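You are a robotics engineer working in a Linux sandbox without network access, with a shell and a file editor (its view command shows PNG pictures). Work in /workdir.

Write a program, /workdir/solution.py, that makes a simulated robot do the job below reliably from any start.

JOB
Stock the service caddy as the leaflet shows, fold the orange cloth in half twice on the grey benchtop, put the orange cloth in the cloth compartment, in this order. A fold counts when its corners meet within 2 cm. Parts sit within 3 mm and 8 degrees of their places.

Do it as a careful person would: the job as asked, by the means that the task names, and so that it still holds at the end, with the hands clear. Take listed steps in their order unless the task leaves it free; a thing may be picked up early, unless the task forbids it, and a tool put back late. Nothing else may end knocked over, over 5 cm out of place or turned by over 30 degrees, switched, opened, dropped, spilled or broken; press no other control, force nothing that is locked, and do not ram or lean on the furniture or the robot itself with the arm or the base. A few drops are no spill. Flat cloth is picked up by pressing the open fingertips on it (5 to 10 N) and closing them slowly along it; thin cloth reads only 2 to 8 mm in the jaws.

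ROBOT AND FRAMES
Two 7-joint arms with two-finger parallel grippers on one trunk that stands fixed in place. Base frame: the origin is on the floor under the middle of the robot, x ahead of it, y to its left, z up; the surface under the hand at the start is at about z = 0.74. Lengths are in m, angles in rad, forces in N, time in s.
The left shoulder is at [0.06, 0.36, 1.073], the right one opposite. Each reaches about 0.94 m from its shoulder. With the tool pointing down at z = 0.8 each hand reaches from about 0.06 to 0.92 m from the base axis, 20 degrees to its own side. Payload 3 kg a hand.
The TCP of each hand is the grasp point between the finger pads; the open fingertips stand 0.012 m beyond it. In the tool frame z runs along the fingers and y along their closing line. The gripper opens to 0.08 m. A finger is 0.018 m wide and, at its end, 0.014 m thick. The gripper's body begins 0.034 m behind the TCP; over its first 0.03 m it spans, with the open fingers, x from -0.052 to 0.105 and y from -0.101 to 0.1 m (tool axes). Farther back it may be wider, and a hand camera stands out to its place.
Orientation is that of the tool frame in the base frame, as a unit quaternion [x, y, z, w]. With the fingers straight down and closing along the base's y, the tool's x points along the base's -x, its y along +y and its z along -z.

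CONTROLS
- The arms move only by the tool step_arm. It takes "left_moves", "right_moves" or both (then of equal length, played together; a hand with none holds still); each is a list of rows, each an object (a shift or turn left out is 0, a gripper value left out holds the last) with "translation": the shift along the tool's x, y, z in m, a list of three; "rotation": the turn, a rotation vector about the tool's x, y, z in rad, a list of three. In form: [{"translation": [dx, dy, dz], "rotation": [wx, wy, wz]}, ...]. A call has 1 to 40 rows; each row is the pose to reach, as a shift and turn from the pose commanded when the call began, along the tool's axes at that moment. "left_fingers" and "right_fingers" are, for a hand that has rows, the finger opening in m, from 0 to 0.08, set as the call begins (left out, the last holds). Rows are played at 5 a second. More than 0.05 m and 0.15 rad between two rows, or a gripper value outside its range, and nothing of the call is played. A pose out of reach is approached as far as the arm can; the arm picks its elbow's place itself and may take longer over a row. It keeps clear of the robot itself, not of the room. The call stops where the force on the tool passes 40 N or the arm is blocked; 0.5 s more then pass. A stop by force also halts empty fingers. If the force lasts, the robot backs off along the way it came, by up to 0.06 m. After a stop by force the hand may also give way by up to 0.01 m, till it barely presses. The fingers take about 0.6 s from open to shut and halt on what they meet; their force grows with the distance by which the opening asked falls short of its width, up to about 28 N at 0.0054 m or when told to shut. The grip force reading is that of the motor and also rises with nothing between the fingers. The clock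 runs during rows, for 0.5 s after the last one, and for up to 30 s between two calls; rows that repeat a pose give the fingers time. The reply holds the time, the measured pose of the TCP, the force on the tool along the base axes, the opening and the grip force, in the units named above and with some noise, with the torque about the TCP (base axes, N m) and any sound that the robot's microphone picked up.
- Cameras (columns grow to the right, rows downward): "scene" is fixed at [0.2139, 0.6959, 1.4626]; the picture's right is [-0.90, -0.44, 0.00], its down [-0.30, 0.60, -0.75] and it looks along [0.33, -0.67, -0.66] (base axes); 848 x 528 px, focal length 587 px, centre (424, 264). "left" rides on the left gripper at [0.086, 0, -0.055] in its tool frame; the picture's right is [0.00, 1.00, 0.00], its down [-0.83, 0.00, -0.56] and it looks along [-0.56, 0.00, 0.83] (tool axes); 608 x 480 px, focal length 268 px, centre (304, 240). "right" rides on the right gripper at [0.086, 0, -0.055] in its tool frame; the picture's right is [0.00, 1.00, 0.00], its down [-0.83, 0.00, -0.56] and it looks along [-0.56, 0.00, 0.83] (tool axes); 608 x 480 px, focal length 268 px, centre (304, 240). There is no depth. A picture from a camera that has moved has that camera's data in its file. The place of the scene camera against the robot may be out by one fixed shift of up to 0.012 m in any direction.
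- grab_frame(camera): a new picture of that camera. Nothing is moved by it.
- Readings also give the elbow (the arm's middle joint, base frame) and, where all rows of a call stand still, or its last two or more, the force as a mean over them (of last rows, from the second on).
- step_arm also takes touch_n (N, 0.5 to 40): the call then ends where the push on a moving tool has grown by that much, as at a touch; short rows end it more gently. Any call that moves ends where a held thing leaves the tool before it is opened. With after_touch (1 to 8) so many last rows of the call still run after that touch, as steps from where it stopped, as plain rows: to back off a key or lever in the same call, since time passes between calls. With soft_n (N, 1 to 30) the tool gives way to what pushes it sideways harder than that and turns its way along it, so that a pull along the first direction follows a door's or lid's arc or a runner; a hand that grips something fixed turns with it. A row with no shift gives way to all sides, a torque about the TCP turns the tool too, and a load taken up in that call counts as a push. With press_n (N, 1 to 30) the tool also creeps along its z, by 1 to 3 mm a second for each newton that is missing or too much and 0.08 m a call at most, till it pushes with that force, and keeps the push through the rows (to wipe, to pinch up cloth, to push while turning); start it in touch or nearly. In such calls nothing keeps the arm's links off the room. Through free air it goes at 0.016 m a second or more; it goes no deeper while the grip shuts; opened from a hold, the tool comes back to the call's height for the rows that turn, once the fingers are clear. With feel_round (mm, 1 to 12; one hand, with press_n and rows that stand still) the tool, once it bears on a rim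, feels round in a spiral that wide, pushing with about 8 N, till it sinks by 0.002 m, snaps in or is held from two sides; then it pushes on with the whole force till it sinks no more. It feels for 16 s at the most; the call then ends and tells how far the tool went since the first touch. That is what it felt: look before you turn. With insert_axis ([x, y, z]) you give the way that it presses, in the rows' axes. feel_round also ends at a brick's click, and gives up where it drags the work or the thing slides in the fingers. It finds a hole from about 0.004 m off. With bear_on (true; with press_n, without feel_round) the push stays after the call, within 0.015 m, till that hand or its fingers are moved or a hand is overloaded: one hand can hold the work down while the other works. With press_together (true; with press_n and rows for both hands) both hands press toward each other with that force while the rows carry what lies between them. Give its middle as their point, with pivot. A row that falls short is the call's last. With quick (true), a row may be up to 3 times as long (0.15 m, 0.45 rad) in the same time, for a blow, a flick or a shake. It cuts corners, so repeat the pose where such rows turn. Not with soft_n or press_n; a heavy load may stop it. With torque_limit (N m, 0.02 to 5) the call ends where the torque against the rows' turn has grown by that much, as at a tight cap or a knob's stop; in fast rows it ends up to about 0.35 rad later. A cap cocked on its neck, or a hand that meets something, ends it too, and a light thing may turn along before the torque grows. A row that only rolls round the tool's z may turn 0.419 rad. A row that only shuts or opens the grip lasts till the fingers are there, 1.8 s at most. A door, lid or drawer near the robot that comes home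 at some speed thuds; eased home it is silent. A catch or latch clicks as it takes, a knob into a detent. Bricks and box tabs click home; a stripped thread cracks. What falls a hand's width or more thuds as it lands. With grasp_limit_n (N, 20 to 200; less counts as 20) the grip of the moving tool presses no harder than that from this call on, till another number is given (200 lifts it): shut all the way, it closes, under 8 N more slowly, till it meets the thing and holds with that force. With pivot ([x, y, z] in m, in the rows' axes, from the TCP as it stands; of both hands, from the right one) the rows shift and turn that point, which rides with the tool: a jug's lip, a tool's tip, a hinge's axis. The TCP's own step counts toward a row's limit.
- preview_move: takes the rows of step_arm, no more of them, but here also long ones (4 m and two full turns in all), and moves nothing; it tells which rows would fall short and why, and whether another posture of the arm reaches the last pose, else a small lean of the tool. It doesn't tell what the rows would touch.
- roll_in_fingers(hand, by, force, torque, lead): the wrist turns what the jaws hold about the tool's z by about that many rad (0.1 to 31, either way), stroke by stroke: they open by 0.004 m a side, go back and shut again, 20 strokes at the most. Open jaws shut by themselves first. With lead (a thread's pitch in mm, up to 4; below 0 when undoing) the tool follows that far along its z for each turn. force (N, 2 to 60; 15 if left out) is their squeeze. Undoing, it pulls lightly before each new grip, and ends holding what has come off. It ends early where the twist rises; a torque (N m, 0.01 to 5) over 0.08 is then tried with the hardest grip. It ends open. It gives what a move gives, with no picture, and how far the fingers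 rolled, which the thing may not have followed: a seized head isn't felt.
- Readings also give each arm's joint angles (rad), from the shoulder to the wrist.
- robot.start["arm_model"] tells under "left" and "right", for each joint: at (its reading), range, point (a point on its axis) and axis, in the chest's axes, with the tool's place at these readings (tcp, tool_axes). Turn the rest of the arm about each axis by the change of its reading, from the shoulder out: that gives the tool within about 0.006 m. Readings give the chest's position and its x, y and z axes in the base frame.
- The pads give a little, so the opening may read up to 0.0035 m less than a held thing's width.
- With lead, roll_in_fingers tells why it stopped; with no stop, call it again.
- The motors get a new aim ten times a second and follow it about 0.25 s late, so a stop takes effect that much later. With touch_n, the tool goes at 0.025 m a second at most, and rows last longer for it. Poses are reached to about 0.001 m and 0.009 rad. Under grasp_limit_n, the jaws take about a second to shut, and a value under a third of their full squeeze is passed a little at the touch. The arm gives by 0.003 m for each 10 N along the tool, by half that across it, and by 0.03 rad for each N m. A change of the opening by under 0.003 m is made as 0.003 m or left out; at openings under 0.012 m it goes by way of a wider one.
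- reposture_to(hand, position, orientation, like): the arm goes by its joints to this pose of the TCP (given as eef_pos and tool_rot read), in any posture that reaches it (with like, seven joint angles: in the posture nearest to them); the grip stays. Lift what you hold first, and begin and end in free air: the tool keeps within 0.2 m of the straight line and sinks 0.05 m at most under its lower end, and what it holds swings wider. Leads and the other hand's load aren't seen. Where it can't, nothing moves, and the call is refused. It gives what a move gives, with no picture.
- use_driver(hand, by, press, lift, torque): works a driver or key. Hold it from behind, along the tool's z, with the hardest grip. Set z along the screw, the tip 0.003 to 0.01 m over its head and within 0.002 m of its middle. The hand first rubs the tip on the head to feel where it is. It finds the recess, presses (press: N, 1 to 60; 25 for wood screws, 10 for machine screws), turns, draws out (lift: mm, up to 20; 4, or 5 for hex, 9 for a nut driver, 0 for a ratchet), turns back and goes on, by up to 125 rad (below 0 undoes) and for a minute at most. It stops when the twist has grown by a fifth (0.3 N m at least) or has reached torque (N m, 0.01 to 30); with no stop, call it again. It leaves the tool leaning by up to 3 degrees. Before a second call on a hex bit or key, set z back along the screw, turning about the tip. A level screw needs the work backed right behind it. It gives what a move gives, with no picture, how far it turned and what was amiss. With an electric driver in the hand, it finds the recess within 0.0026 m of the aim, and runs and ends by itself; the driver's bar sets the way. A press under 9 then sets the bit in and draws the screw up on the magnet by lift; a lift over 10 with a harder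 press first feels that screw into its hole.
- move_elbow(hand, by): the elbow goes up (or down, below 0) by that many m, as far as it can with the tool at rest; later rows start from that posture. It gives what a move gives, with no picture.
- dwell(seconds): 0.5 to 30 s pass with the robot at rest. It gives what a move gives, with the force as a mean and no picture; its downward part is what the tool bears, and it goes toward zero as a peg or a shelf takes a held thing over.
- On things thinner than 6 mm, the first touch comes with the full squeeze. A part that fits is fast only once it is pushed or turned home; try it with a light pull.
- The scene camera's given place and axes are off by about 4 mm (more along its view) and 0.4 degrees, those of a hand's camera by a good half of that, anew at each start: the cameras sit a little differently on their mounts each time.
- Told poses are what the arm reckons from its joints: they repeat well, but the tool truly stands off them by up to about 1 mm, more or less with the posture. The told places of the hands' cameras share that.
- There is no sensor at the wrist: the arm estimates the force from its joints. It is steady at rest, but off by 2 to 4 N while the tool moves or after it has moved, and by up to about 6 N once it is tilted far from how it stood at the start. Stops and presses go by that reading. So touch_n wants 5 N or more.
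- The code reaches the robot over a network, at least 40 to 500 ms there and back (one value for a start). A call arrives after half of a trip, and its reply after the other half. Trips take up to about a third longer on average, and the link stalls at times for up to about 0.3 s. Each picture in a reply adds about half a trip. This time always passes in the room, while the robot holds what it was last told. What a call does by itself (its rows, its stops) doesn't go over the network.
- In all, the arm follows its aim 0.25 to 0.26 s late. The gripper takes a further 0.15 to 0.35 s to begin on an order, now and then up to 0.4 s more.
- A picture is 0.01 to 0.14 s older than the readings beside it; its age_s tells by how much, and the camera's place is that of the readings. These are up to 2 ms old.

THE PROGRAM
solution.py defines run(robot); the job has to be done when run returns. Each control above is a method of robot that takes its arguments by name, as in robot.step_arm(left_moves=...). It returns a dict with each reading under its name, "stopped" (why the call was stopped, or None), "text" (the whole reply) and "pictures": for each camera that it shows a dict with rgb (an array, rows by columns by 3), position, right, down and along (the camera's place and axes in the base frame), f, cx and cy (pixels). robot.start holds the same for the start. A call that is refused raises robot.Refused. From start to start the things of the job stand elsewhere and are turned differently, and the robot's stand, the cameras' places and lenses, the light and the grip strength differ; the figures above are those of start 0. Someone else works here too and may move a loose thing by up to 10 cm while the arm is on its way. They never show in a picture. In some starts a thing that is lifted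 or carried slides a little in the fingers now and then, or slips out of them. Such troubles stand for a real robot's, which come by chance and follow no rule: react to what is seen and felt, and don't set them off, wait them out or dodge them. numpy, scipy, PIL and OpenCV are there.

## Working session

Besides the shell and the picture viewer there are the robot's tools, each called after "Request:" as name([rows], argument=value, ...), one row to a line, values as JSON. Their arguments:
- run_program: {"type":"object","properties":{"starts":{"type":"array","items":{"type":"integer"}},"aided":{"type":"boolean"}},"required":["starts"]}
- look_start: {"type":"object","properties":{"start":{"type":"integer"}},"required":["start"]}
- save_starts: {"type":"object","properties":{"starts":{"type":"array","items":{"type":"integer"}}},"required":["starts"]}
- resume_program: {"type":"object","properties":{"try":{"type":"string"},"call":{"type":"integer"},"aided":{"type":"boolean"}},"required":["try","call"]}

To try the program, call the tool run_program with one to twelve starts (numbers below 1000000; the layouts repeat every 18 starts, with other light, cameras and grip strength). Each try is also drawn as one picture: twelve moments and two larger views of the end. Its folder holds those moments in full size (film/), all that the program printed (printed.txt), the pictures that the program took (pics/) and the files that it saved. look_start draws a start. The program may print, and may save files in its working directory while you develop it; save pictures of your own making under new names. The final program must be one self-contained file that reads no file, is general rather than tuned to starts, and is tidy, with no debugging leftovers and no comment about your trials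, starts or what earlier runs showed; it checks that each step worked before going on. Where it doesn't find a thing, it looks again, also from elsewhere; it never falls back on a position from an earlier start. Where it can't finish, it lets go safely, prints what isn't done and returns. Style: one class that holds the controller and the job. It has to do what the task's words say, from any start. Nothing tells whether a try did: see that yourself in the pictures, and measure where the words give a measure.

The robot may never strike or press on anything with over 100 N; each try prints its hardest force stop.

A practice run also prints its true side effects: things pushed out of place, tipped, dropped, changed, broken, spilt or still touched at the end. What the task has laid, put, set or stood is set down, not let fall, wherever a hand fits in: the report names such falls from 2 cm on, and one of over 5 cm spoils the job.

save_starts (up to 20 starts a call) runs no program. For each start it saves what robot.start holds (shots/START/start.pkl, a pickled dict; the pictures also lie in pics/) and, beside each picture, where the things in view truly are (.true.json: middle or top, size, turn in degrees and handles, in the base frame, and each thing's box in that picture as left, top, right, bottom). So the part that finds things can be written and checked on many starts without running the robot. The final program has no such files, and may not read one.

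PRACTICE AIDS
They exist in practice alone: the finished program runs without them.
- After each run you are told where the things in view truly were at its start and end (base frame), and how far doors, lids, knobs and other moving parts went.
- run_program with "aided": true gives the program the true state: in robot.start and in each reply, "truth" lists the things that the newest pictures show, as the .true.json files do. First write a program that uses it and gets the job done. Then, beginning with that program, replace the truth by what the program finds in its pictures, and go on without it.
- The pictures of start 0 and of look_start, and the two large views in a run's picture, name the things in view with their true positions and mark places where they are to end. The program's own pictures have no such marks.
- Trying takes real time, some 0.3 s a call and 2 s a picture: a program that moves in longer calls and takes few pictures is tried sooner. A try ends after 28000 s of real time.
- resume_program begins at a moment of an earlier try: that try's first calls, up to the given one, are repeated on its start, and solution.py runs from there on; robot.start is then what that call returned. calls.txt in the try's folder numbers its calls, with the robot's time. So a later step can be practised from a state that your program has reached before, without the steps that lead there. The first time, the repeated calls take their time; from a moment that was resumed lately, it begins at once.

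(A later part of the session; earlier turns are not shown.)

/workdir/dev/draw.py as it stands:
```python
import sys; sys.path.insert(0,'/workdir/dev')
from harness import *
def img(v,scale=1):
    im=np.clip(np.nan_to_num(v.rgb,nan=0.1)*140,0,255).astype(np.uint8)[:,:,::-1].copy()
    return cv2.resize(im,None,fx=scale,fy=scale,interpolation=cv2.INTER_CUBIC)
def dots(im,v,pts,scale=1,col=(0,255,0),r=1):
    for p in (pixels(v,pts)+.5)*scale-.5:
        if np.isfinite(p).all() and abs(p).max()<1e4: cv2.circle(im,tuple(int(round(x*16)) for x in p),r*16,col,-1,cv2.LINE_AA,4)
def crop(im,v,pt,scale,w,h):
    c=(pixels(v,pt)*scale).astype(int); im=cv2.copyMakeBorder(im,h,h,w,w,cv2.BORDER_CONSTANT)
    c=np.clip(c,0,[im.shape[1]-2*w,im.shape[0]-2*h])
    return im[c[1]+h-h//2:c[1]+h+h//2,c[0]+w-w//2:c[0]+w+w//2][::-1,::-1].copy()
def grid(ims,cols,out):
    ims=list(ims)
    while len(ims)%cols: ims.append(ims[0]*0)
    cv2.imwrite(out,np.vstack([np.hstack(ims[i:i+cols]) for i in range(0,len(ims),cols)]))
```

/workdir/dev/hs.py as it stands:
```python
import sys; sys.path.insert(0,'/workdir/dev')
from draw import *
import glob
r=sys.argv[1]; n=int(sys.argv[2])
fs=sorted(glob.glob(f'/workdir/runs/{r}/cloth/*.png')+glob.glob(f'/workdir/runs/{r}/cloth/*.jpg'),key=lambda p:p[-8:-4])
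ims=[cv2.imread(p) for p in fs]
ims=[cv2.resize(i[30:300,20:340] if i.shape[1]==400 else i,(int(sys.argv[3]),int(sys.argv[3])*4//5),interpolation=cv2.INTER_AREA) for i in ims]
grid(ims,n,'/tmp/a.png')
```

```bash
cd /workdir; cat dev/cl.py dev/pick.py dev/cs.py dev/hg.py dev/x3.py; ls dev; sed -n 1,60p dev/cl.py >/dev/null; python dev/cs.py '030_*' | cut -c1-260
```

```text
"""cloth dev helpers"""
import sys,glob,os,re; sys.path.insert(0,'/workdir/dev')
from draw import *
def restore(robot, run, quiet=()):
    s=re.findall(r'start(\d+)',os.getcwd())[0]
    job=make(robot,quiet=tuple(quiet)+('free_top','over','reaching','edge_distance','cloth_distance'))
    _,old,_=load(sorted(glob.glob(f'/workdir/runs/{run}_start{s}/views/*.pkl'))[-1])
    for k in 'mount grey table bench caddy leaflet places stocked'.split(): setattr(job,k,getattr(old,k))
    watch(job); return job
def ortho(job,views,T=None,ring=None,label=''):
    low,high=job.free_top(); pit=.0016
    xs=np.arange(low[0]+.44,low[0]-.06,-pit); ys=np.arange(high[1]+.03,low[1]-.05,-pit)[:420]
    sp=lattice(xs,ys,[job.table+.002]).reshape(len(xs),len(ys),3)
    a=np.array([sample(v.rgb,pixels(v,sp)) for v in views])
    k=0 if T is None or T['centre'][1]>(low[1]+high[1])/2 or len(a)==1 else 1
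    im=np.where(np.isnan(a[k]),a[(k+1)%len(a)],a[k]); im=np.clip(np.nan_to_num(im)*150,0,255).astype(np.uint8)[:,:,::-1].copy()
    px=lambda p:(int(round((ys[0]-p[1])/pit)),int(round((xs[0]-p[0])/pit)))
    if ring is not None:
        for p in ring[::3]: cv2.circle(im,px(p),0,(255,0,0),-1)
        for c in corners_of(ring): cv2.putText(im,'%d'%np.degrees(c.angle),px(c.tip-.012*c.inward+[0,.012]),0,.35,(0,0,160),1)
    if T:
        for i,p in enumerate(T['own_corners']): cv2.circle(im,px(p),3,[(0,255,0),(255,255,0),(255,0,255),(255,255,255)][i],-1 if p[2]<.7425 else 1)
        label+=' open %.2f'%T['lies_open']
    cv2.putText(im,label,(3,12),0,.4,(0,255,255),1)
    return cv2.resize(im,(400,300),interpolation=cv2.INTER_AREA)
def watch(job):
    see=job.see_cloth; os.makedirs('cloth',exist_ok=True)
    def g(*a,**k):
        ring=see(*a,**k); T=job.spy.truth.get('orange cloth'); job.T=T
        cv2.imwrite(f'cloth/{job.spy.n:04d}.png',ortho(job,job.views,T,ring,os.path.basename(os.getcwd())+f' {job.spy.n}'))
        pickle.dump((ring,T),open(f'cloth/{job.spy.n:04d}.pkl','wb'))
        if T: job.log('TRUE',T['own_corners'],T['lies_open'],T['top_z'])
        return ring
    job.see_cloth=g
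if __name__=='__main__':
    rows=[[cv2.imread(p) for p in sorted(glob.glob(r+'/cloth/*.png'))] for g in sys.argv[3:] for r in sorted(glob.glob('/workdir/runs/'+g))]
    n=int(sys.argv[1]); sc=float(sys.argv[2]); out=[]
    for r in rows:
        out+=r+[np.zeros((300,400,3),np.uint8)]*(-len(r)%n)
    grid([cv2.resize(i,None,fx=sc,fy=sc,interpolation=cv2.INTER_AREA) for i in out],n,'/tmp/a.png')
"""pick.py cols width run:first-last ... : sheet of cloth pictures"""
import sys; sys.path.insert(0,'/workdir/dev')
from draw import *
import glob
ims=[]; W=int(sys.argv[2])
for a in sys.argv[3:]:
    r,*o=a.split(':'); lo,hi=map(int,o[0].split('-')) if o and o[0] else (0,9999); tags=o[1] if len(o)>1 else None
    for d in sorted(glob.glob('/workdir/runs/'+r)):
        for p in sorted(glob.glob(d+'/cloth/*.png')+glob.glob(d+'/cloth/*.jpg'),key=lambda p:p[-8:-4]):
            t=p.split('/')[-1][0]; t='0' if t.isdigit() else t
            if lo<=int(p[-8:-4])<=hi and (t in tags if tags else p.endswith('png')):
                i=cv2.resize(cv2.imread(p),(W,W*3//4),interpolation=cv2.INTER_AREA)
                if p.endswith('jpg'): cv2.putText(i,d[-7:].split('t')[-1]+' '+p[-9:-4],(3,12),0,.4,(0,255,255),1)
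                ims.append(i)
grid(ims,int(sys.argv[1]),'/tmp/a.png')
"""cs.py glob: one line per run of the cloth rounds"""
import sys,glob,re
for run in sorted(sum([glob.glob('/workdir/runs/'+g) for g in sys.argv[1:]],[])):
    ev=[];on=False
    for l in open(run+'/log.txt'):
        w=l.split()
        if 'STOCKED' in l: on=True; ev.append('t'+w[1][:-2])
        if 'Error' in l and 'cap' not in l and 'raise' not in l: ev.append(l.strip()[:80])
        if not on or len(w)<3: continue
        if w[2]=='TRUE': ev.append(f'|{w[0]}:{w[-2][1:] if w[-2][0]=="0" else w[-2]}')
        elif w[2]=='PLAN': ev.append(('W' if 'whole=True' in l else 'H' if 'whole=False' in l else 'T'))
        elif "press_n" in l and "fingers': 0.0}" in l:
            x=1e4*float(re.search(r' w(\S+)',l).group(1))
            if x<10 or x>26 or 'STOP' in l: ev.append('w%.0f'%x+('!' if 'STOP' in l else ''))
        elif 'held thing left' in l: ev.append('SLIP')
        elif 'out of reach' in l: ev.append('SHORT')
        elif 'STOP' in l and 'changed by' not in l: ev.append('STOP')
        elif w[2] in('pinch','hang','trail','fold_back','stow','fold_again') and '-> False' in l: ev.append('no'+w[2])
        elif w[2]=='trailing_corners' and '-> None' in l: ev.append('notc')
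        elif w[2]=='#ahead': ev.append('a'+(w[3] if w[3]=='None' else '%.0f'%(1e3*float(w[3]))))
        elif w[2].startswith('#'): ev.append(' '.join(w[2:]))
    print(run.split('_')[-1][5:]+':',' '.join(ev))
import sys,glob,re,numpy as np
for run in sorted(glob.glob('/workdir/runs/'+sys.argv[1])):
    L=open(run+'/log.txt').read().split('\n'); plan='';pos=None
    for i,l in enumerate(L):
        w=l.split()
        if len(w)<3: continue
        if w[2]=='TRUE': op=w[-2]
        if w[2]=='PLAN': plan=l
        if w[2]=='.' and ' l[' in l and ' r[' in l: pos=np.array([eval(x) for x in re.findall(r' [lr](\[[^\]]*\])',l)])
        if w[2] in('hang','trail') and 'whole=True' in plan and float(op)>.6 and 'OC' in l and '-> True' in l and (w[2]=='hang' or first):
            o=np.array(eval(l.split('OC ')[1].split(' cpu')[0])); 
            if w[2]=='hang':
                top=np.argsort(-o[:,2])[:2]; bot=np.argsort(-o[:,2])[2:]; top=top[np.argsort(-o[top,1])]; bot=bot[np.argsort(-o[bot,1])]; first=True
                f=lambda a:str((a*1000).round().astype(int).tolist()).replace(' ','')
                print(run.split('t')[-1],w[0],op,'sep %.0f'%(1e3*(pos[0,1]-pos[1,1])),'top',f(o[top]-pos),'bot',f(o[bot]-pos),end=' ')
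            else: print('lay',f(o[bot]-pos)); first=False
from x2 import *
def ordered(c): return np.roll(c,-np.argmax((c+np.roll(c,-1,0))[:,1]),0)  # far-left, near-left, near-right, far-right
def flip(job,hand='right',s=-1,share=.45,op=.04,h=.03,short=.045,roll=.35,rise=.1):
    ring=job.see_cloth(); c=ordered(oblong_of(ring,.1415,.283,.03))
    (f0,n0),(f1,n1)=((c[0],c[1]),(c[3],c[2]))[::s]
    a,b=f0+share*(n0-f0),f1+share*(n1-f1); u=unit(b-a)
    a=ring[np.argmin(np.linalg.norm(ring-a,axis=1))]
    pose=pose_at(job.over(a+(op/2-.005)*u),heading(f0-n0))
    job.pinch({hand:pose},op); job.log('# w',job.opening(hand))
    def arc(goal):
        t=(1-np.cos(np.linspace(0,math.pi,17)[1:]))/2
        return [{hand:shifted(pose+k*(goal-pose),UP*(2*rise-h)*math.sqrt(k*(1-k)))} for k in t]
    goal=pose_at(job.over(b-short*u,h),heading(f1-n1),0,s*roll)
    job.follow(arc(goal)[:9],.02); fpic(job,hand)
    cs=corners_of(job.outline([job.look(hand)])); f2,n2=[min((k.tip for k in cs),key=lambda t:math.dist(t,p)) for p in (f1,n1)]
    job.log('# target',f1,n1,'->',f2,n2,OC(job).tolist())
    b=f2+share*(n2-f2); goal=pose_at(job.over(b-short*u,h),heading(f2-n2),0,s*roll); stops=arc(goal)
    job.follow(stops[9:]+stops[-1:],.02); fpic(job,hand); job.log('# held',OC(job).tolist())
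    job.grip({hand:.07},4); fpic(job,hand); job.log('# open',OC(job).tolist())
    job.follow([{hand:backed(goal,.03)},{hand:shifted(backed(goal,.05),UP*.08)}],.02); fpic(job,hand)
    ring=job.see_cloth(); job.log('# END',OC(job).tolist(),spread_of(OC(job)),oblong_of(ring,.14,.14,.04))
    return ring
def close_up(job,ring,hand='right'):
    for yaw,pitch in ((0,-.3),(1.57,0.1)):
        job.follow([{hand:viewing(np.r_[ring.mean(0),job.table],.2,yaw,pitch)}]); fpic(job,hand)
def spic(job,p,r=70):
    s=job.robot.grab_frame(camera='scene')['pictures']['scene']; d=np.array(p)-s['position']
    u,v=[int(s['f']*(d@s[k])/(d@s['along'])+s[c]) for k,c in (('right','cx'),('down','cy'))]
    im=np.pad(s['rgb'],((200,200),(200,200),(0,0)))[200+v-r:200+v+r,200+u-r*5//4:200+u+r*5//4,::-1]
    cv2.imwrite(f'cloth/c{job.spy.n:04d}.jpg',cv2.resize(im,(500,400),interpolation=cv2.INTER_CUBIC))
def rel(job): o=OC(job); return ((o-o[0])[1:]*1000).round().astype(int).tolist(), round(spread_of(o),4)
def stow_test(job,kind,op=.04,inset=.015,share=.35,relop=.04):
    hand='right'; ring=job.see_cloth(); c=ordered(oblong_of(ring,.14,.14,.04)); mid=c.mean(0)
    comp=carry(job.caddy,np.r_[COMPARTMENT_MIDDLE,0])[:2]
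    if kind=='corner':
        inward=unit(mid-c[0]); spot=c[0]+inset*inward; yaw=heading(-inward); turn=math.pi/2; reach=.2-inset
    else:
        a,b=(c[0],c[1]) if kind=='open' else (c[2],c[3]) if kind=='spine' else (c[3],c[0])
        inward=square_to(unit(b-a)); e=a+share*(b-a); e=ring[np.argmin(np.linalg.norm(ring-e,axis=1))]
        spot=e+inset*inward; yaw=wrap(heading(b-a),0,math.pi); turn=0; reach=.145-inset
    pose=pose_at(job.over(spot),yaw); job.pinch({hand:pose},op); job.log('# w',job.opening(hand),rel(job)); fpic(job,hand)
    top=reach+.04
    job.follow([{hand:pose_at(job.over(spot+k*(mid-spot),z),yaw)} for k,z in ((0,.02),(.3,.06),(.7,.6*top),(1,top),(1,top),(1,top))],.02)
    fpic(job,hand); job.log('# hung',job.opening(hand),rel(job))
    R=lambda v: carry(place((0,0,0),turn),np.r_[v,0])[:2]
    goal=comp+R(spot-mid); way=-R(inward); y2=yaw+turn
    job.follow([{hand:at_ease(hand,pose_at(job.over(goal-k*reach*way,z),y2))} for k,z in ((.95,top),(.95,top),(.95,top),(.95,reach+.005))],.025)
    fpic(job,hand)
    job.follow([{hand:at_ease(hand,pose_at(job.over(goal-k*reach*way,.012+z*reach),y2))} for k,z in ((.8,.85),(.55,.65),(.3,.4),(.1,.15),(0,0),(0,0))],.015)
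    fpic(job,hand); job.log('# down',job.opening(hand),rel(job))
    job.release([hand],relop)
    job.follow([{hand:at_ease(hand,viewing(np.r_[comp,job.table],.24,0,-.45))}]); fpic(job,hand); job.log('# END',rel(job),job.spy.truth['orange cloth'],comp)
def quad(ring,c):
    idx=[np.argmin(np.linalg.norm(ring-p,axis=1)) for p in c]; L=[]
    for i,j in zip(idx,np.roll(idx,-1)):
        n=(j-i)%len(ring); L.append(line_through(stretch_of(ring,i+10,i+n-10))[:2])
    return np.array([p+d*cross(q-p,e)/cross(d,e) for (p,d),(q,e) in zip(L[-1:]+L[:-1],L)])
def flip_corner(job,op=.06,inset=.022,h=.025,short=.03,rise=.1,turn=1.57):
    hand='right'; ring=job.see_cloth(); c=quad(ring,ordered(oblong_of(ring,.1415,.283,.03)))
    inward=unit(unit(c[0]-c[3])+unit(c[2]-c[3])); pose=pose_at(job.over(c[3]+inset*inward),heading(-inward))
    job.pinch({hand:pose},op); job.log('# w',job.opening(hand),OC(job).tolist()); fpic(job,hand)
    b=OC(job)[0,:2]; in2=unit(unit(c[3]-c[0])+unit(c[1]-c[0]))
    goal=pose_at(job.over(b+short*in2,h),pose[3]+turn)
    t=(1-np.cos(np.linspace(0,math.pi,17)[1:]))/2
    stops=[{hand:shifted(pose+k*(goal-pose),(UP*(2*rise-h)-[.04,0,0])*math.sqrt(k*(1-k)))} for k in t]
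    job.follow(stops[:9],.02); fpic(job,hand)
    job.follow(stops[9:]+stops[-1:],.02); fpic(job,hand); job.log('# held',OC(job).tolist())
    job.release([hand],op); fpic(job,hand)
    ring=job.see_cloth(); job.log('# END',rel(job),job.T['corners'])
__pycache__
base.py
build.sh
c1.py
cl.py
cs.py
dm.py
draw.py
ev.py
full.py
g1.py
g2.py
g3.py
geo.pkl
harness.py
held.py
hg.py
hs.py
job.py
last.sh
mont.py
oc.sh
pick.py
seat.py
show.py
stops.py
sum.py
t1.py
t2.py
t3.py
t4.py
t5.py
t6.py
t7.py
x1.py
x2.py
x3.py
0: t354 |192:.22 T w29 |204:.48 T w41 |216:.39 H w32 w31 |231:.26 T w30 |243:.35 H w30 w0 w36 |263:.21 T w55 |275:.36 T |287:.46 T |299:.37 H SHORT nopinch |305:.37 H STOP nopinch |311:.37 H SHORT nopinch |317:.37 H SHORT nopinch |323:.37 H STOP nopinch |329:.
1: t425 |235:.24 T w43 |247:.42 T w28 |259:.37 H SHORT SHORT w0 SHORT SHORT w0 nopinch |273:.38 H SHORT SHORT w0 SHORT SHORT w0 nopinch |287:.38 H STOP w0 w35 |307:.75 W notc |324:.89 W notc |341:.84 W SHORT nopinch |347:.84 W |362:.9 W w28 notc |379:.86 H |39
10: t260 |154:.21 T |166:.5 T |178:.33 T |190:.33 H STOP |205:.5 W w24! notc |223:.64 W |240:.48 #F1 [[-2,2,2],[1,6,1]] True w92 a-12 |253:.33 #F2 [[17,-146,1],[-8,1,4],[-16,11,13]] d160/161 False H w33 |269:.27 T w0 w77 |286:.35 T w68 |298:.38 H w29 |313:.36 
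12: RuntimeError: the white cleaner bottle could not be stocked
13: t507 |239:.32 T w0 |256:.48 T w245! SHORT SHORT SHORT nohang |269:.25 T SHORT nohang |281:.17 T w32 |293:.49 H SHORT notrail |309:.3 T SHORT SHORT SHORT nohang |321:.22 T w34 |333:.36 H STOP |348:.48 W SHORT nopinch |354:.48 W SHORT nopinch |360:.48 W SHOR
17: t371 |190:.31 T w0 |207:.46 H SHORT STOP w0! SHORT SHORT STOP w0! SHORT nopinch SHORT |223:.46 T |235:.39 T |247:.53 H |262:.57 H SHORT nopinch |268:.57 H w30 |283:.43 H |298:.6 W w30 notc |315:.87 H |330:.85 W w30 |345:.81 W w37 |360:.78 W SHORT nopinch |
2: t405 |213:.22 T w40 |225:.48 T w25! |238:.39 T |250:.4 T w45 |262:.41 T |274:.4 T w25! |287:.43 T w27 |299:.41 T w27! |312:.36 T w30 |324:.38 T w30 |336:.33 T |348:.32 T w27! |361:.4 T w123
3: t380 |200:.16 T w30 |212:.29 H |227:.41 H |242:.7 W |257:.75 W |274:.49 #F1 [[-11,3,0],[-6,7,1]] True a-16 |287:.26 #F2 [[-10,2,1],[-25,6,20],[-13,-33,55]] d41/65 True w575! #STOWED False [[-2,-5,2],[-10,-22,20],[-4,-21,22]] d24/31 out -21 |305:.21 T w39 |3
4: t273 |164:.25 T w32 |176:.3 T |188:.41 T STOP SHORT nohang |200:.2 T w29 |212:.29 T w38 SHORT nohang |224:.17 T w40 |236:.19 T w48 SHORT nohang |248:.15 T w34 |260:.21 T w38 |272:.23 T SHORT nohang |284:.14 T w31 |296:.22 T w80 SHORT nohang |308:.17 T |320:
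6: t301 |160:.22 T w35 |172:.42 H w41 |187:.7 W STOP nopinch |193:.7 W SHORT STOP w0 SHORT STOP w0! nopinch |208:.7 W notc |225:.86 W |242:.5 #F1 [[25,-7,9],[-5,2,1]] True a-17 |255:.27 #F2 [[4,-13,6],[25,-4,9],[10,0,18]] d25/27 True w598! #STOWED False [[-145
7: t295 |189:.23 T w35 |201:.3 T w23! |214:.32 H w27 |229:.22 T w31 |241:.28 W w39 w27 |256:.32 T w70 |268:.35 H |283:.3 H w27 |298:.36 H w105 w31 |313:.45 T w31 SHORT SHORT SHORT nohang |325:.25 T w43 |337:.31 T w47 |349:.19 T w117 |361:.27 T w133 |373:.21 T 
8: t321 |184:.29 T w3 |201:.45 H |216:.64 H w78 |231:.71 H |246:.51 H |261:.45 H nohang |275:.2 T w90 |287:.38 T |299:.39 H w82 |314:.29 T STOP |326:.42 T |338:.4 T |350:.36 T w136! |363:.27 T w102 |375:.44 T w36
```

```bash
cd /workdir; python dev/pick.py 8 220 '030_start2:200-330' '030_start10:150-260' '030_start3:190-310' '030_start6:150-260' ; python - <<'E'
import cv2; print(cv2.imread('/tmp/a.png').shape)
E
```

```text
(825, 1760, 3)
```

View /tmp/a.png

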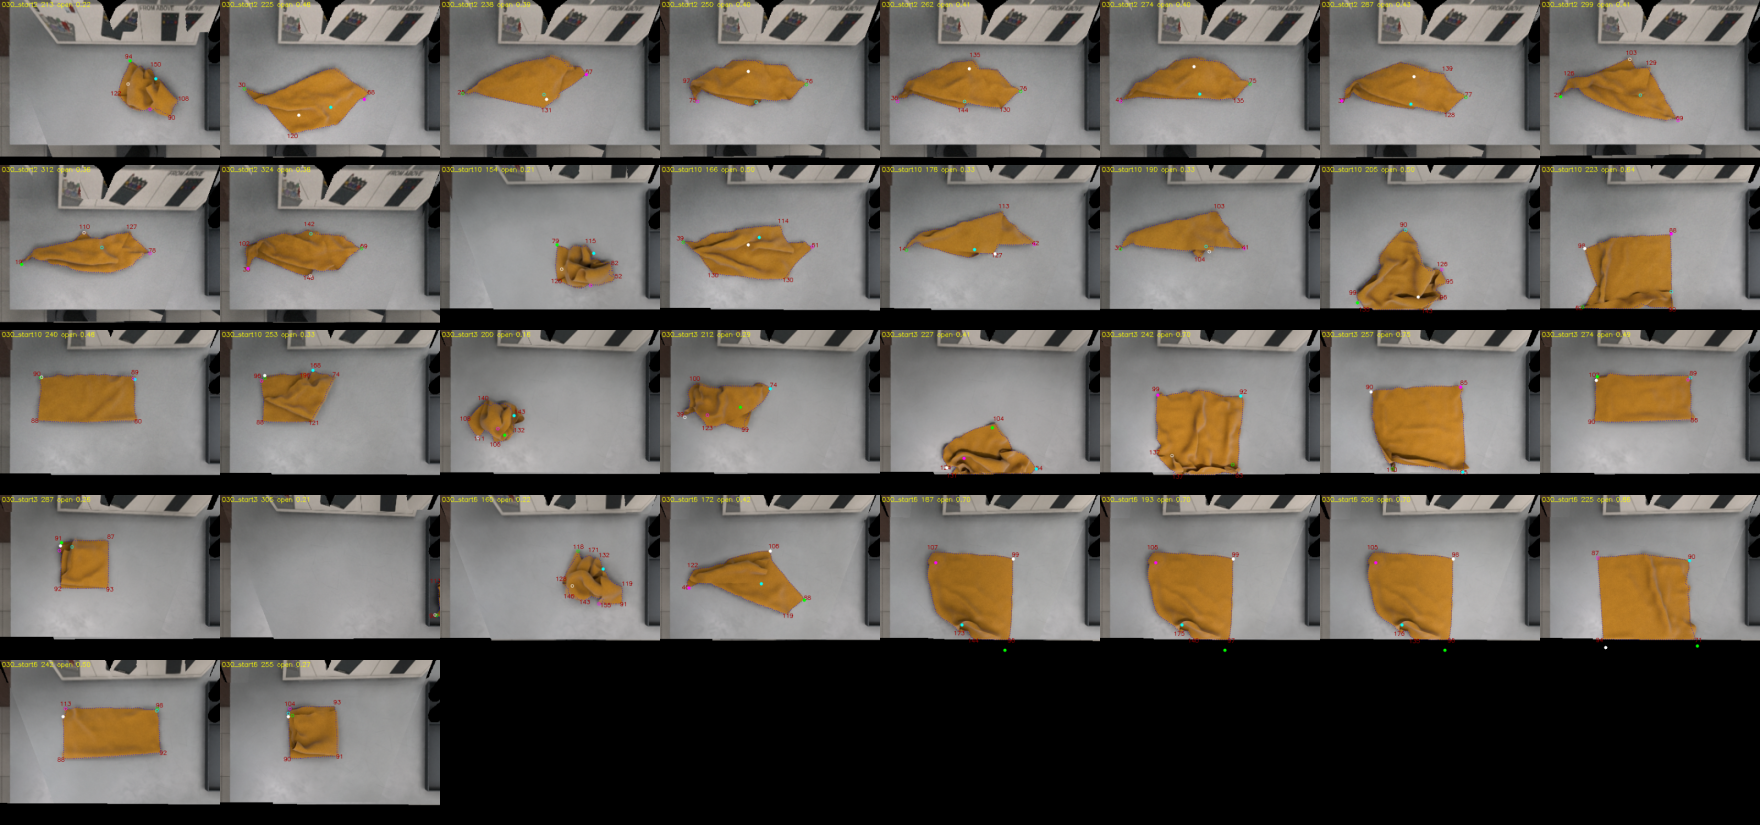

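```bash
cd /workdir; grep -h -B3 -A1 "STOP" runs/030_start{3,6}/log.txt | grep -B2 -A1 "press_n.*STOP" | cut -c1-250 | head -30; python - <<'E'
import cv2,numpy as np
a=[cv2.imread(f'/workdir/shots/{s}/pics/000_scene.png') for s in (5,1)]
cv2.imwrite('/tmp/a.png',np.hstack(a))
E
ls shots/5 shots/5/pics
```

```text
 291  622.5   . 6r r[0.5838, 0.1197, 0.7553] w0.08 F[-0.3, 3.9, -2.4] {'touch_n': 10}  
 292  623.8   . 3r r[0.5843, 0.1197, 0.752] w0.0798 F[-1.6, -1.2, 9.3] {'press_n': 8, 'right_fingers': 0.08}  
 293  624.9   . 2r r[0.5852, 0.1201, 0.7521] w0.0575 F[2.1, 2.7, -2.1] {'press_n': 8, 'right_fingers': 0.0} STOP passed its limit at 40 N (the readings are f 
 294  628.8   . 5r r[0.5851, 0.1197, 0.752] w0.003 F[1.2, 1.7, -2.7] {'right_fingers': 0.0}  
--
 378  871.0   . 2r l[0.319, 0.1454, 0.7545] w0.0021 F[0.6, -2.6, 7.8] {'press_n': 7, 'left_fingers': 0.0}  
 379  873.6   . 6r r[0.3179, -0.1029, 0.7558] w0.04 F[0.6, 2.7, -1.5] {'touch_n': 10}  
 380  875.4   . 3r r[0.3182, -0.1027, 0.754] w0.04 F[-0.8, 1.5, -2.1] {'press_n': 7, 'right_fingers': 0.04} STOP passed its limit at 40 N (the readings are f 
 381  877.5   . 2r r[0.3179, -0.1026, 0.7541] w0.0016 F[1.5, 2.1, -1.2] {'press_n': 7, 'right_fingers': 0.0} STOP passed its limit at 40 N (the readings are f 
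 382  879.2   . 5r r[0.3182, -0.102, 0.7538] w0.0016 F[-0.6, 0.7, 1.7] {'right_fingers': 0.0}  
--
 194  414.1   . 10r l[0.5847, -0.0681, 0.7831] w0.04 F[-1.2, -3.7, -0.6] r[0.3667, -0.059, 0.7817] w0.04 F[0.6, 0.9, 0.0] {'right_fingers': 0.04, 'left_fingers': 0.04}  
 195  415.5   . 6r r[0.3664, -0.0581, 0.7749] w0.04 F[1.2, 0.3, -0.1] {'touch_n': 10}  ['right hand out of reach, appro:row 3 (row 3: the arm would meet the other arm; short by 0.005 m and 0.0 rad)']
 196  416.6   . 3r r[0.3666, -0.0596, 0.774] w0.04 F[1.7, 0.5, -0.2] {'press_n': 7, 'right_fingers': 0.04} STOP the arm was blocked (forearm on the other ar 
 197  418.2   . 2r r[0.367, -0.0602, 0.7712] w0.0 F[1.9, 0.3, 0.5] {'press_n': 7, 'right_fingers': 0.0}  ["right hand out of reach, appro:row 2 (row 2: the arm would meet the robot's body; short by 0.0 m and 0.0 rad)"]
--
 199  421.2   . 4r r[0.3666, -0.058, 0.7823] w0.0536 F[1.9, 1.0, -0.6] {'right_fingers': 0.054}  
 200  422.6   . 6r r[0.3669, -0.059, 0.7758] w0.0536 F[2.1, 1.6, 2.0] {'touch_n': 10} STOP the arm was blocked; the commanded pose is n ['right hand out of reach, appro:row 3 (row 3: the arm would meet the other arm; short by 0.003 m and 0.0 rad)']
 201  423.7   . 3r r[0.3668, -0.0593, 0.7754] w0.0536 F[1.4, 1.5, 1.6] {'press_n': 8, 'right_fingers': 0.054} STOP the arm was blocked (arm near the other arm) 
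 202  425.6   . 2r r[0.3664, -0.0593, 0.7752] w0.0 F[1.9, 1.6, 1.5] {'press_n': 8, 'right_fingers': 0.0} STOP the arm was blocked (forearm on the other ar 
 203  427.4   . 5r r[0.3664, -0.0591, 0.7752] w0.0 F[1.9, 1.7, 1.5] {'right_fingers': 0.0}  
--
 259  550.5   . 6r r[0.6304, 0.0977, 0.7549] w0.0798 F[1.6, 0.7, 0.1] {'touch_n': 10}  
 260  551.9   . 3r r[0.6307, 0.0983, 0.7522] w0.0796 F[-0.9, -0.1, 8.6] {'press_n': 8, 'right_fingers': 0.08}  
 261  553.1   . 2r r[0.6315, 0.098, 0.7526] w0.0598 F[2.4, 1.4, 0.2] {'press_n': 8, 'right_fingers': 0.0} STOP passed its limit at 40 N (the readings are f 
 262  556.1   . 5r r[0.6314, 0.098, 0.7527] w0.0023 F[2.2, 1.1, 0.5] {'right_fingers': 0.0}  
shots/5:
pics
start.pkl

shots/5/pics:
000_left.json
000_left.png
000_left.true.json
000_right.json
000_right.png
000_right.true.json
000_scene.json
000_scene.png
000_scene.true.json
```

View /tmp/a.png

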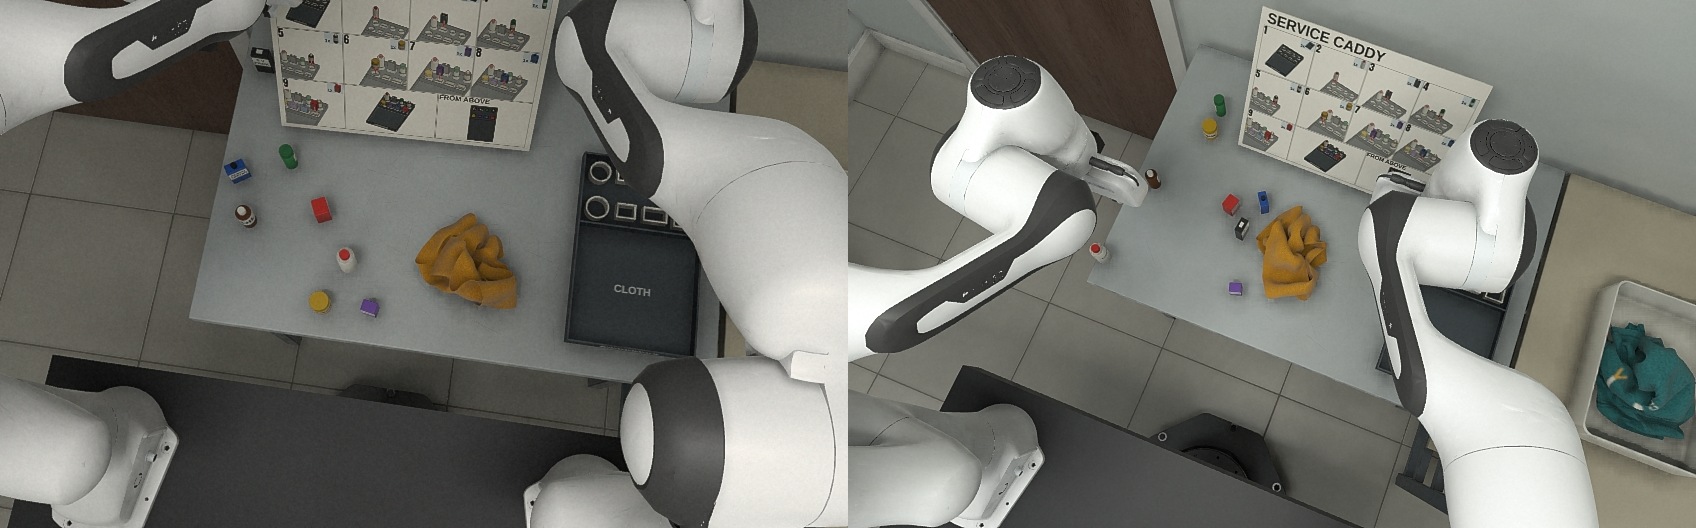

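```bash
cd /workdir; ls runs/030_start3; grep -il "hardest" runs/030_start*/*.txt | head; grep -h "STOP" runs/030_start*/log.txt | grep -c "40 N"; grep -h "40 N" runs/030_start*/log.txt | cut -c1-170 | head -30; cat dev/x2.py dev/last.sh dev/oc.sh; sed -n 1,140p src/c_see.py | sed -n 10,90p
```

```text
calls.txt
cloth
film
film.png
log.txt
pics
printed.txt
solution.py
views
15
 201  408.1   . 4r l[0.2818, 0.076, 0.7669] w0.0398 F[2.6, 1.4, 1.9] r[0.2796, -0.0744, 0.7615] w0.0405 F[-0.4, 0.8, 1.8] {'left_fingers': 0.04, 'right_fingers': 0.04} ST
 212  429.4   . 2r l[0.2999, 0.1455, 0.7536] w0.0024 F[-0.1, -0.7, 6.7] {'press_n': 7, 'left_fingers': 0.0} STOP passed its limit at 40 N (the readings are f 
 261  571.9   . 2r l[0.6135, 0.2877, 0.7525] w0.0245 F[0.4, -1.0, -0.4] {'press_n': 7, 'left_fingers': 0.0} STOP passed its limit at 40 N (the readings are f 
 230  463.0   . 2r l[0.4103, 0.2253, 0.7521] w0.0025 F[-0.5, -1.0, 1.0] {'press_n': 7, 'left_fingers': 0.0} STOP passed its limit at 40 N (the readings are f 
 279  613.6   . 2r l[0.4017, 0.2322, 0.7523] w0.0025 F[-0.9, 0.1, 3.7] {'press_n': 7, 'left_fingers': 0.0} STOP passed its limit at 40 N (the readings are f 
 304  695.3   . 2r l[0.4223, 0.2409, 0.7523] w0.0027 F[-1.3, -0.4, 1.9] {'press_n': 7, 'left_fingers': 0.0} STOP passed its limit at 40 N (the readings are f 
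 353  850.5   . 2r r[0.4506, -0.1072, 0.7523] w0.0027 F[0.3, -0.6, -0.4] {'press_n': 7, 'right_fingers': 0.0} STOP passed its limit at 40 N (the readings are f 
 293  624.9   . 2r r[0.5852, 0.1201, 0.7521] w0.0575 F[2.1, 2.7, -2.1] {'press_n': 8, 'right_fingers': 0.0} STOP passed its limit at 40 N (the readings are f 
 380  875.4   . 3r r[0.3182, -0.1027, 0.754] w0.04 F[-0.8, 1.5, -2.1] {'press_n': 7, 'right_fingers': 0.04} STOP passed its limit at 40 N (the readings are f 
 381  877.5   . 2r r[0.3179, -0.1026, 0.7541] w0.0016 F[1.5, 2.1, -1.2] {'press_n': 7, 'right_fingers': 0.0} STOP passed its limit at 40 N (the readings are f 
 192  359.7   . 3r l[0.4517, 0.2415, 0.7525] w0.0404 F[-2.3, 1.4, 1.0] {'press_n': 7, 'left_fingers': 0.04} STOP passed its limit at 40 N (the readings are f 
 261  553.1   . 2r r[0.6315, 0.098, 0.7526] w0.0598 F[2.4, 1.4, 0.2] {'press_n': 8, 'right_fingers': 0.0} STOP passed its limit at 40 N (the readings are f 
 206  345.2   . 2r l[0.4715, 0.2797, 0.7527] w0.0023 F[-0.3, -1.0, 3.6] {'press_n': 7, 'left_fingers': 0.0} STOP passed its limit at 40 N (the readings are f 
 318  703.1   . 3r l[0.3314, 0.1622, 0.7523] w0.0398 F[1.5, 2.8, 1.3] {'press_n': 7, 'left_fingers': 0.04} STOP passed its limit at 40 N (the readings are f 
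 355  811.5   . 2r r[0.58, -0.0734, 0.752] w0.0136 F[-0.9, -1.0, -0.4] {'press_n': 7, 'right_fingers': 0.0} STOP passed its limit at 40 N (the readings are f 
from x1 import *
def OC(job): return np.array(job.spy.truth['orange cloth']['own_corners'])
def layer_test(job,hand,along,inset,op,roll,press=7):
    ring=job.see_cloth(); s=SIDE[hand]
    x=ring[:,0].max()-along; m=np.abs(ring[:,0]-x)<.01; e=ring[m][np.argmax(s*ring[m][:,1])]
    pose=pose_at(job.over([x,e[1]-s*inset]),0,0,-s*roll)
    job.follow([{hand:shifted(pose,UP*.15)},{hand:shifted(pose,UP*.025)}],grips={hand:op})
    job.move({hand:[shifted(pose,UP*.003)]},.005,touch_n=10); job.grip({hand:op},3,press_n=press); z=job.pose(hand)[2]
    job.grip({hand:0},2,press_n=press); w=job.opening(hand); st=job.reading['stopped']; z2=job.pose(hand)[2]
    job.move({hand:[shifted(pose,np.array([0,-s*.015,.05]))]},.01); hpic(job,hand)
    oc=OC(job); oc=oc[s*oc[:,1]>0]
    job.log('#',hand,along,inset,op,roll,'z %.4f %.4f'%(z-.752,z2-.752),'w',w,job.opening(hand),'corner z',(oc[:,2]-.74).round(3),'STOP' if st else '')
    job.move({hand:[shifted(pose,UP*.006)]},.01); job.release([hand])
def fpic(job,hand):
    v=job.robot.grab_frame(camera=hand)['pictures'][hand]['rgb']; cv2.imwrite(f'cloth/s{job.spy.n:04d}.jpg',v[::-1,::-1,::-1])
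def spread_of(oc): return cdist(oc,oc).max()
def flip_mid(job,hand,s,share=.45,op=.04,h=.035,short=.035,roll=.35,rise=.1):
    """fold the end on side s over"""
    ring=job.see_cloth(); c=oblong_of(ring,.1415,.283,.03)
    c=np.roll(c,-np.argmax((c+np.roll(c,-1,0))[:,1]),0)  # far-left, near-left, near-right, far-right
    (f0,n0),(f1,n1)=((c[0],c[1]),(c[3],c[2]))[::s]
    a,b=f0+share*(n0-f0),f1+share*(n1-f1); u=unit(b-a)
    a=ring[np.argmin(np.linalg.norm(ring-a,axis=1))]
    pose=pose_at(job.over(a+(op/2-.005)*u),heading(f0-n0))
    job.pinch({hand:pose},op); job.log('# w',job.opening(hand))
    goal=pose_at(job.over(b-short*u,h),heading(f1-n1),0,s*roll)
    t=(1-np.cos(np.linspace(0,math.pi,17)[1:]))/2
    stops=[{hand:shifted(pose+k*(goal-pose),UP*(2*rise-h)*math.sqrt(k*(1-k)))} for k in t]
    job.follow(stops[:8],.02); fpic(job,hand); job.follow(stops[8:]+stops[-1:],.02); fpic(job,hand); job.log('# held',OC(job).tolist())
    job.grip({hand:.07},4); fpic(job,hand)
    job.follow([{hand:backed(goal,.03)},{hand:shifted(backed(goal,.05),UP*.08)}],.02); fpic(job,hand)
    job.see_cloth(); job.log('# END',OC(job).tolist(),spread_of(OC(job)))
cd /workdir; r=$(ls runs | tail -1); grep '#\|STOP\|reach\|Error' runs/$r/log.txt | grep -v 'changed by' | cut -c1-${3:-330}; python dev/hs.py $r ${1:-4} ${2:-320}
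grep -v '  \. \| lead ' /workdir/runs/$1/log.txt | sed -E 's/\{holds.*hands=/{/; s/\(\([-0-9., ()]*\)\)//' | cut -c1-${2:-210}; grep 'STOP\|reach' /workdir/runs/$1/log.txt | grep -v 'changed by' | cut -c1-250
def pixels(view, points):
    return project(view.camera, view.focal, np.asarray(points))


def ground(view, spots, z):
    """Where the lines of sight through these pixels meet the level z."""
    flat = (np.asarray(spots, float) - view.focal[1:]) / view.focal[0]
    rays = np.concatenate([flat, np.ones_like(flat[..., :1])], -1) @ view.camera[:3, :3].T
    return view.camera[:3, 3] + rays * (z - view.camera[2, 3]) / np.minimum(rays[..., 2:], -1e-3)


def sample(image, spots):
    """Image values at the given pixels; NaN outside the picture."""
    flat = np.ascontiguousarray(spots, np.float32).reshape(-1, 2)
    grid = np.resize(flat, (len(flat) // 1024 + 1, 1024, 2))
    values = cv2.remap(image, grid, None, cv2.INTER_LINEAR, borderValue=(np.nan,) * 4)
    return values.reshape(-1, *image.shape[2:])[:len(flat)].reshape(spots.shape[:-1] + image.shape[2:])


def mean_seen(values, least=0.4):
    """The mean over the last axis without NaN; NaN where too few values are left."""
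    seen = np.isfinite(values)
    mean = np.where(seen, values, 0).sum(-1) / np.maximum(seen.sum(-1), 1)
    return np.where(seen.sum(-1) > least * values.shape[-1], mean, np.nan)


def cover(view, points, margin=2):
    """A mask of the pixels that the convex hull of the points takes up."""
    mask = np.zeros(view.rgb.shape[:2], np.uint8)
    hull = cv2.convexHull(np.clip(pixels(view, points), -5000, 5000).round().astype(np.int32))
    cv2.fillConvexPoly(mask, hull, 1)
    cv2.polylines(mask, [hull], True, 1, 2 * margin + 1)
    return mask > 0


def without(view, bodies):
    """The view with the pixels blanked that these convex bodies hide."""
    rgb = view.rgb.copy()
    for points in bodies:
        rgb[cover(view, points)] = np.nan
    return Bag(**{**vars(view), "rgb": rgb, "maps": {}})


def ramp(values, low, high):
    return np.clip((values - low) / (high - low), 0, 1)


def likeness(view, colour):
    """For each pixel, from 0 to 1, how well it has the named colour."""
    if colour not in view.maps:
        hue, saturation, value = cv2.split(cv2.cvtColor(np.nan_to_num(view.rgb), cv2.COLOR_RGB2HSV))
        if colour == "black":
            width = 2 * round(0.022 * view.focal[0] / max(0.1, view.camera[2, 3] - BENCH_HEIGHT - 0.03)) + 1
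            around = cv2.morphologyEx(value, cv2.MORPH_CLOSE, np.ones((width, width))).clip(0.05, 1)
            darkest = cv2.erode(np.nan_to_num(view.rgb.max(2), nan=1), np.ones((width // 2, width // 2))) + 0.02
            fit = ramp(value / around, 0.78, 0.48) * ramp(value / darkest, 2.6, 1.6) * ramp(saturation * value, 0.14, 0.08)
        elif colour == "white":
            red, _, blue = cv2.split(np.nan_to_num(view.rgb) + 0.05)
            fit = ramp(red / blue, 1.025, 1.055) * ramp(saturation, 0.3, 0.15) * ramp(value, 0.4, 0.6)
        else:
            middle, tolerance, least = COLOURS[colour]
            fit = ramp(np.abs(wrap(hue, middle, 360) - middle), 1.25 * tolerance, 0.75 * tolerance)
            fit *= ramp(saturation, 0.75 * least, 1.25 * least) * ramp(value, 0.08, 0.16)
        view.maps[colour] = np.where(np.isnan(view.rgb[..., 0]), np.nan, fit).astype(np.float32)
    return view.maps[colour]


def silhouette(view, matrix, shape, pitch):
    """Points on the outline of a convex solid in a view, and the outline's direction there."""
    spots = pixels(view, carry(matrix, shape.points)).astype(np.float32)
    ring = shape.points[cv2.convexHull(spots, returnPoints=False)[:, 0]]
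    return along_ring(ring, pitch, 0.0012)


def depth_inside(view, matrix, shape, points):
    """How many pixels inside a solid's outline the points of the same thing appear."""
    hull = cv2.convexHull(pixels(view, carry(matrix, shape.points)).astype(np.float32))
    return np.array([cv2.pointPolygonTest(hull, tuple(p), True) for p in pixels(view, carry(matrix, points)).tolist()])


def sees_top(thing, view, matrix):
```

```bash
cd /workdir; grep -h "find_bench" runs/030_start*/log.txt | sed -E 's/.*-> //' | cut -c1-80; grep -n "def edge_distance" -A8 src/e_parts.py; grep -n "def view_from" -A10 src/e_parts.py; grep -E "trailing|fold_back|hang|trail " runs/030_start3/log.txt | cut -c1-260 | sed -n 5,14p
```

```text
([[ 0.6395 -0.0802  0.74  ] yaw -0.1 tilt 0.0], 0.7842)  
([[ 0.6398 -0.0814  0.74  ] yaw -0.3 tilt 0.0], 0.7522)  
([[ 0.639  -0.0793  0.74  ] yaw -0.1 tilt 0.0], 0.7377)  
([[ 0.6887 -0.0742  0.74  ] yaw -0.3 tilt 0.0], 0.8945)  
([[ 0.5425 -0.1741  0.74  ] yaw -0.2 tilt 0.0], 0.5882)  
([[ 0.5389 -0.2233  0.74  ] yaw 0.0 tilt 0.0], 0.6757)  
([[ 0.6913 -0.0777  0.74  ] yaw 0.2 tilt 0.0], 0.7254)  
([[ 0.6917 -0.0717  0.74  ] yaw 0.2 tilt 0.0], 0.8431)  
([[ 0.5416 -0.1262  0.74  ] yaw 0.0 tilt 0.0], 0.8345)  
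([[ 0.5915 -0.1232  0.74  ] yaw 0.2 tilt 0.0], 0.8108)  
([[ 0.5413 -0.1244  0.74  ] yaw -0.1 tilt 0.0], 0.7924)  
([[ 0.6411 -0.1244  0.74  ] yaw 0.2 tilt 0.0], 0.7514)  
([[ 0.5899 -0.0727  0.74  ] yaw -0.2 tilt 0.0], 0.7315)  
([[ 0.5887 -0.1205  0.74  ] yaw 0.5 tilt 0.0], 0.4946)  
73:    def edge_distance(self, points):
74-        """How far inside the free edges of the benchtop the points are."""
75-        local = carry(np.linalg.inv(self.bench), points)
76-        return np.minimum(local[..., 0] + BENCH_SIZE[0] / 2, BENCH_SIZE[1] / 2 - local[..., 1])
77-
78-    def cloth_distance(self, points):
79-        return np.linalg.norm(points[:, None, :2] - self.heap[None, :, :2], axis=2).min(1, initial=1)
80-
81-    def cloth_spots(self, views, z):
90:    def view_from(self, hand, poses):
91-        """A picture from the first of these poses that the hand can take up; None if there is none."""
92-        pose = next((p for p in poses if self.clearance(hand, [p], 0.08) > 0.015), None)
93-        if pose is None:
94-            return None
95-        self.park(OTHER[hand])
96-        return self.look(hand) if self.travel(hand, pose, 0.08) else None
97-
98-    def scan(self, thorough=False):
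99-        """Look over the bench for the parts that are not stocked yet, and for the cloth."""
100-        stands = [("left", -0.2, 0.0), ("left", -0.15, 0.27), ("left", 0.02, 0.36)]
 101  187.8   . 4r l[0.4146, 0.1019, 0.7771] w0.0299 F[-0.6, -0.5, -0.4] {'touch_n': 6} STOP changed by as much as was asked; the command 
 161  305.2 hang (right) [0.4151, -0.063] [0.4151, -0.063] 0.3950 0.6000 -> True OC [[0.409, -0.075, 0.831], [0.437, -0.107, 0.938], [0.41, -0.053, 1.111], [0.414, -0.034, 0.938]] 
 162  312.9 trail (right) [0.0144, 0.2063] ((0, 0.4500), (1, 0.4500), (1, 0.2500), (1, 0.0500)) -> True OC [[0.422, 0.126, 0.741], [0.481, 0.098, 0.741], [0.434, 0.15, 0.77], [0.414, 0.212, 0.743]] 
 206  404.8 hang (left) [0.4614, 0.1642] [0.4938, -0.263] 0.3950 -0.6000 -> True OC [[0.539, -0.247, 0.966], [0.538, -0.348, 0.905], [0.499, -0.285, 1.079], [0.471, -0.241, 1.127]] 
 207  412.5 trail (left) (0, 1) ((0.0550, 0.3600), (0.1300, 0.3200), (0.3000, 0.1700), (0.4500, 0.0300), (0.4900, 0.0060)) -> True OC [[0.507, 0.078, 0.741], [0.563, -0.013, 0.741], [0.488, 0.187, 0.75], [0.482, 0.25, 0.75]] 
 220  441.5 hang (left, right) [0.5187, 0.1257] [0.6373, 0.0] 0.3100 -> True OC [[0.628, -0.023, 0.858], [0.655, -0.138, 1.008], [0.629, 0.062, 0.946], [0.613, 0.078, 0.961]] 
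 221  445.2 trail (left, right) (-1, 0) [[0.03, 0.275], [0.09, 0.24], [0.16, 0.205], [0.22, 0.17]] -> True OC [[0.443, -0.015, 0.741], [0.427, -0.147, 0.875], [0.409, 0.063, 0.804], [0.389, 0.095, 0.826]] 
 222  448.3 trail (left, right) (-1, 0) ((0.0507, 0.0800), (0.0829, 0.0300), (0.0921, 0.0060)) -> True OC [[0.445, -0.018, 0.741], [0.326, -0.145, 0.741], [0.349, 0.063, 0.74], [0.321, 0.122, 0.741]] 
 235  483.7 hang (left, right) [0.3598, -0.0009] [0.6373, 0.0] 0.3100 -> True OC [[0.644, -0.09, 1.061], [0.63, -0.117, 0.796], [0.636, 0.137, 0.799], [0.683, 0.095, 1.025]] 
 236  487.5 trail (left, right) (-1, 0) [[0.03, 0.275], [0.09, 0.24], [0.16, 0.205], [0.22, 0.17]] -> True OC [[0.424, -0.09, 0.922], [0.542, -0.102, 0.741], [0.54, 0.151, 0.741], [0.461, 0.078, 0.879]] 
```

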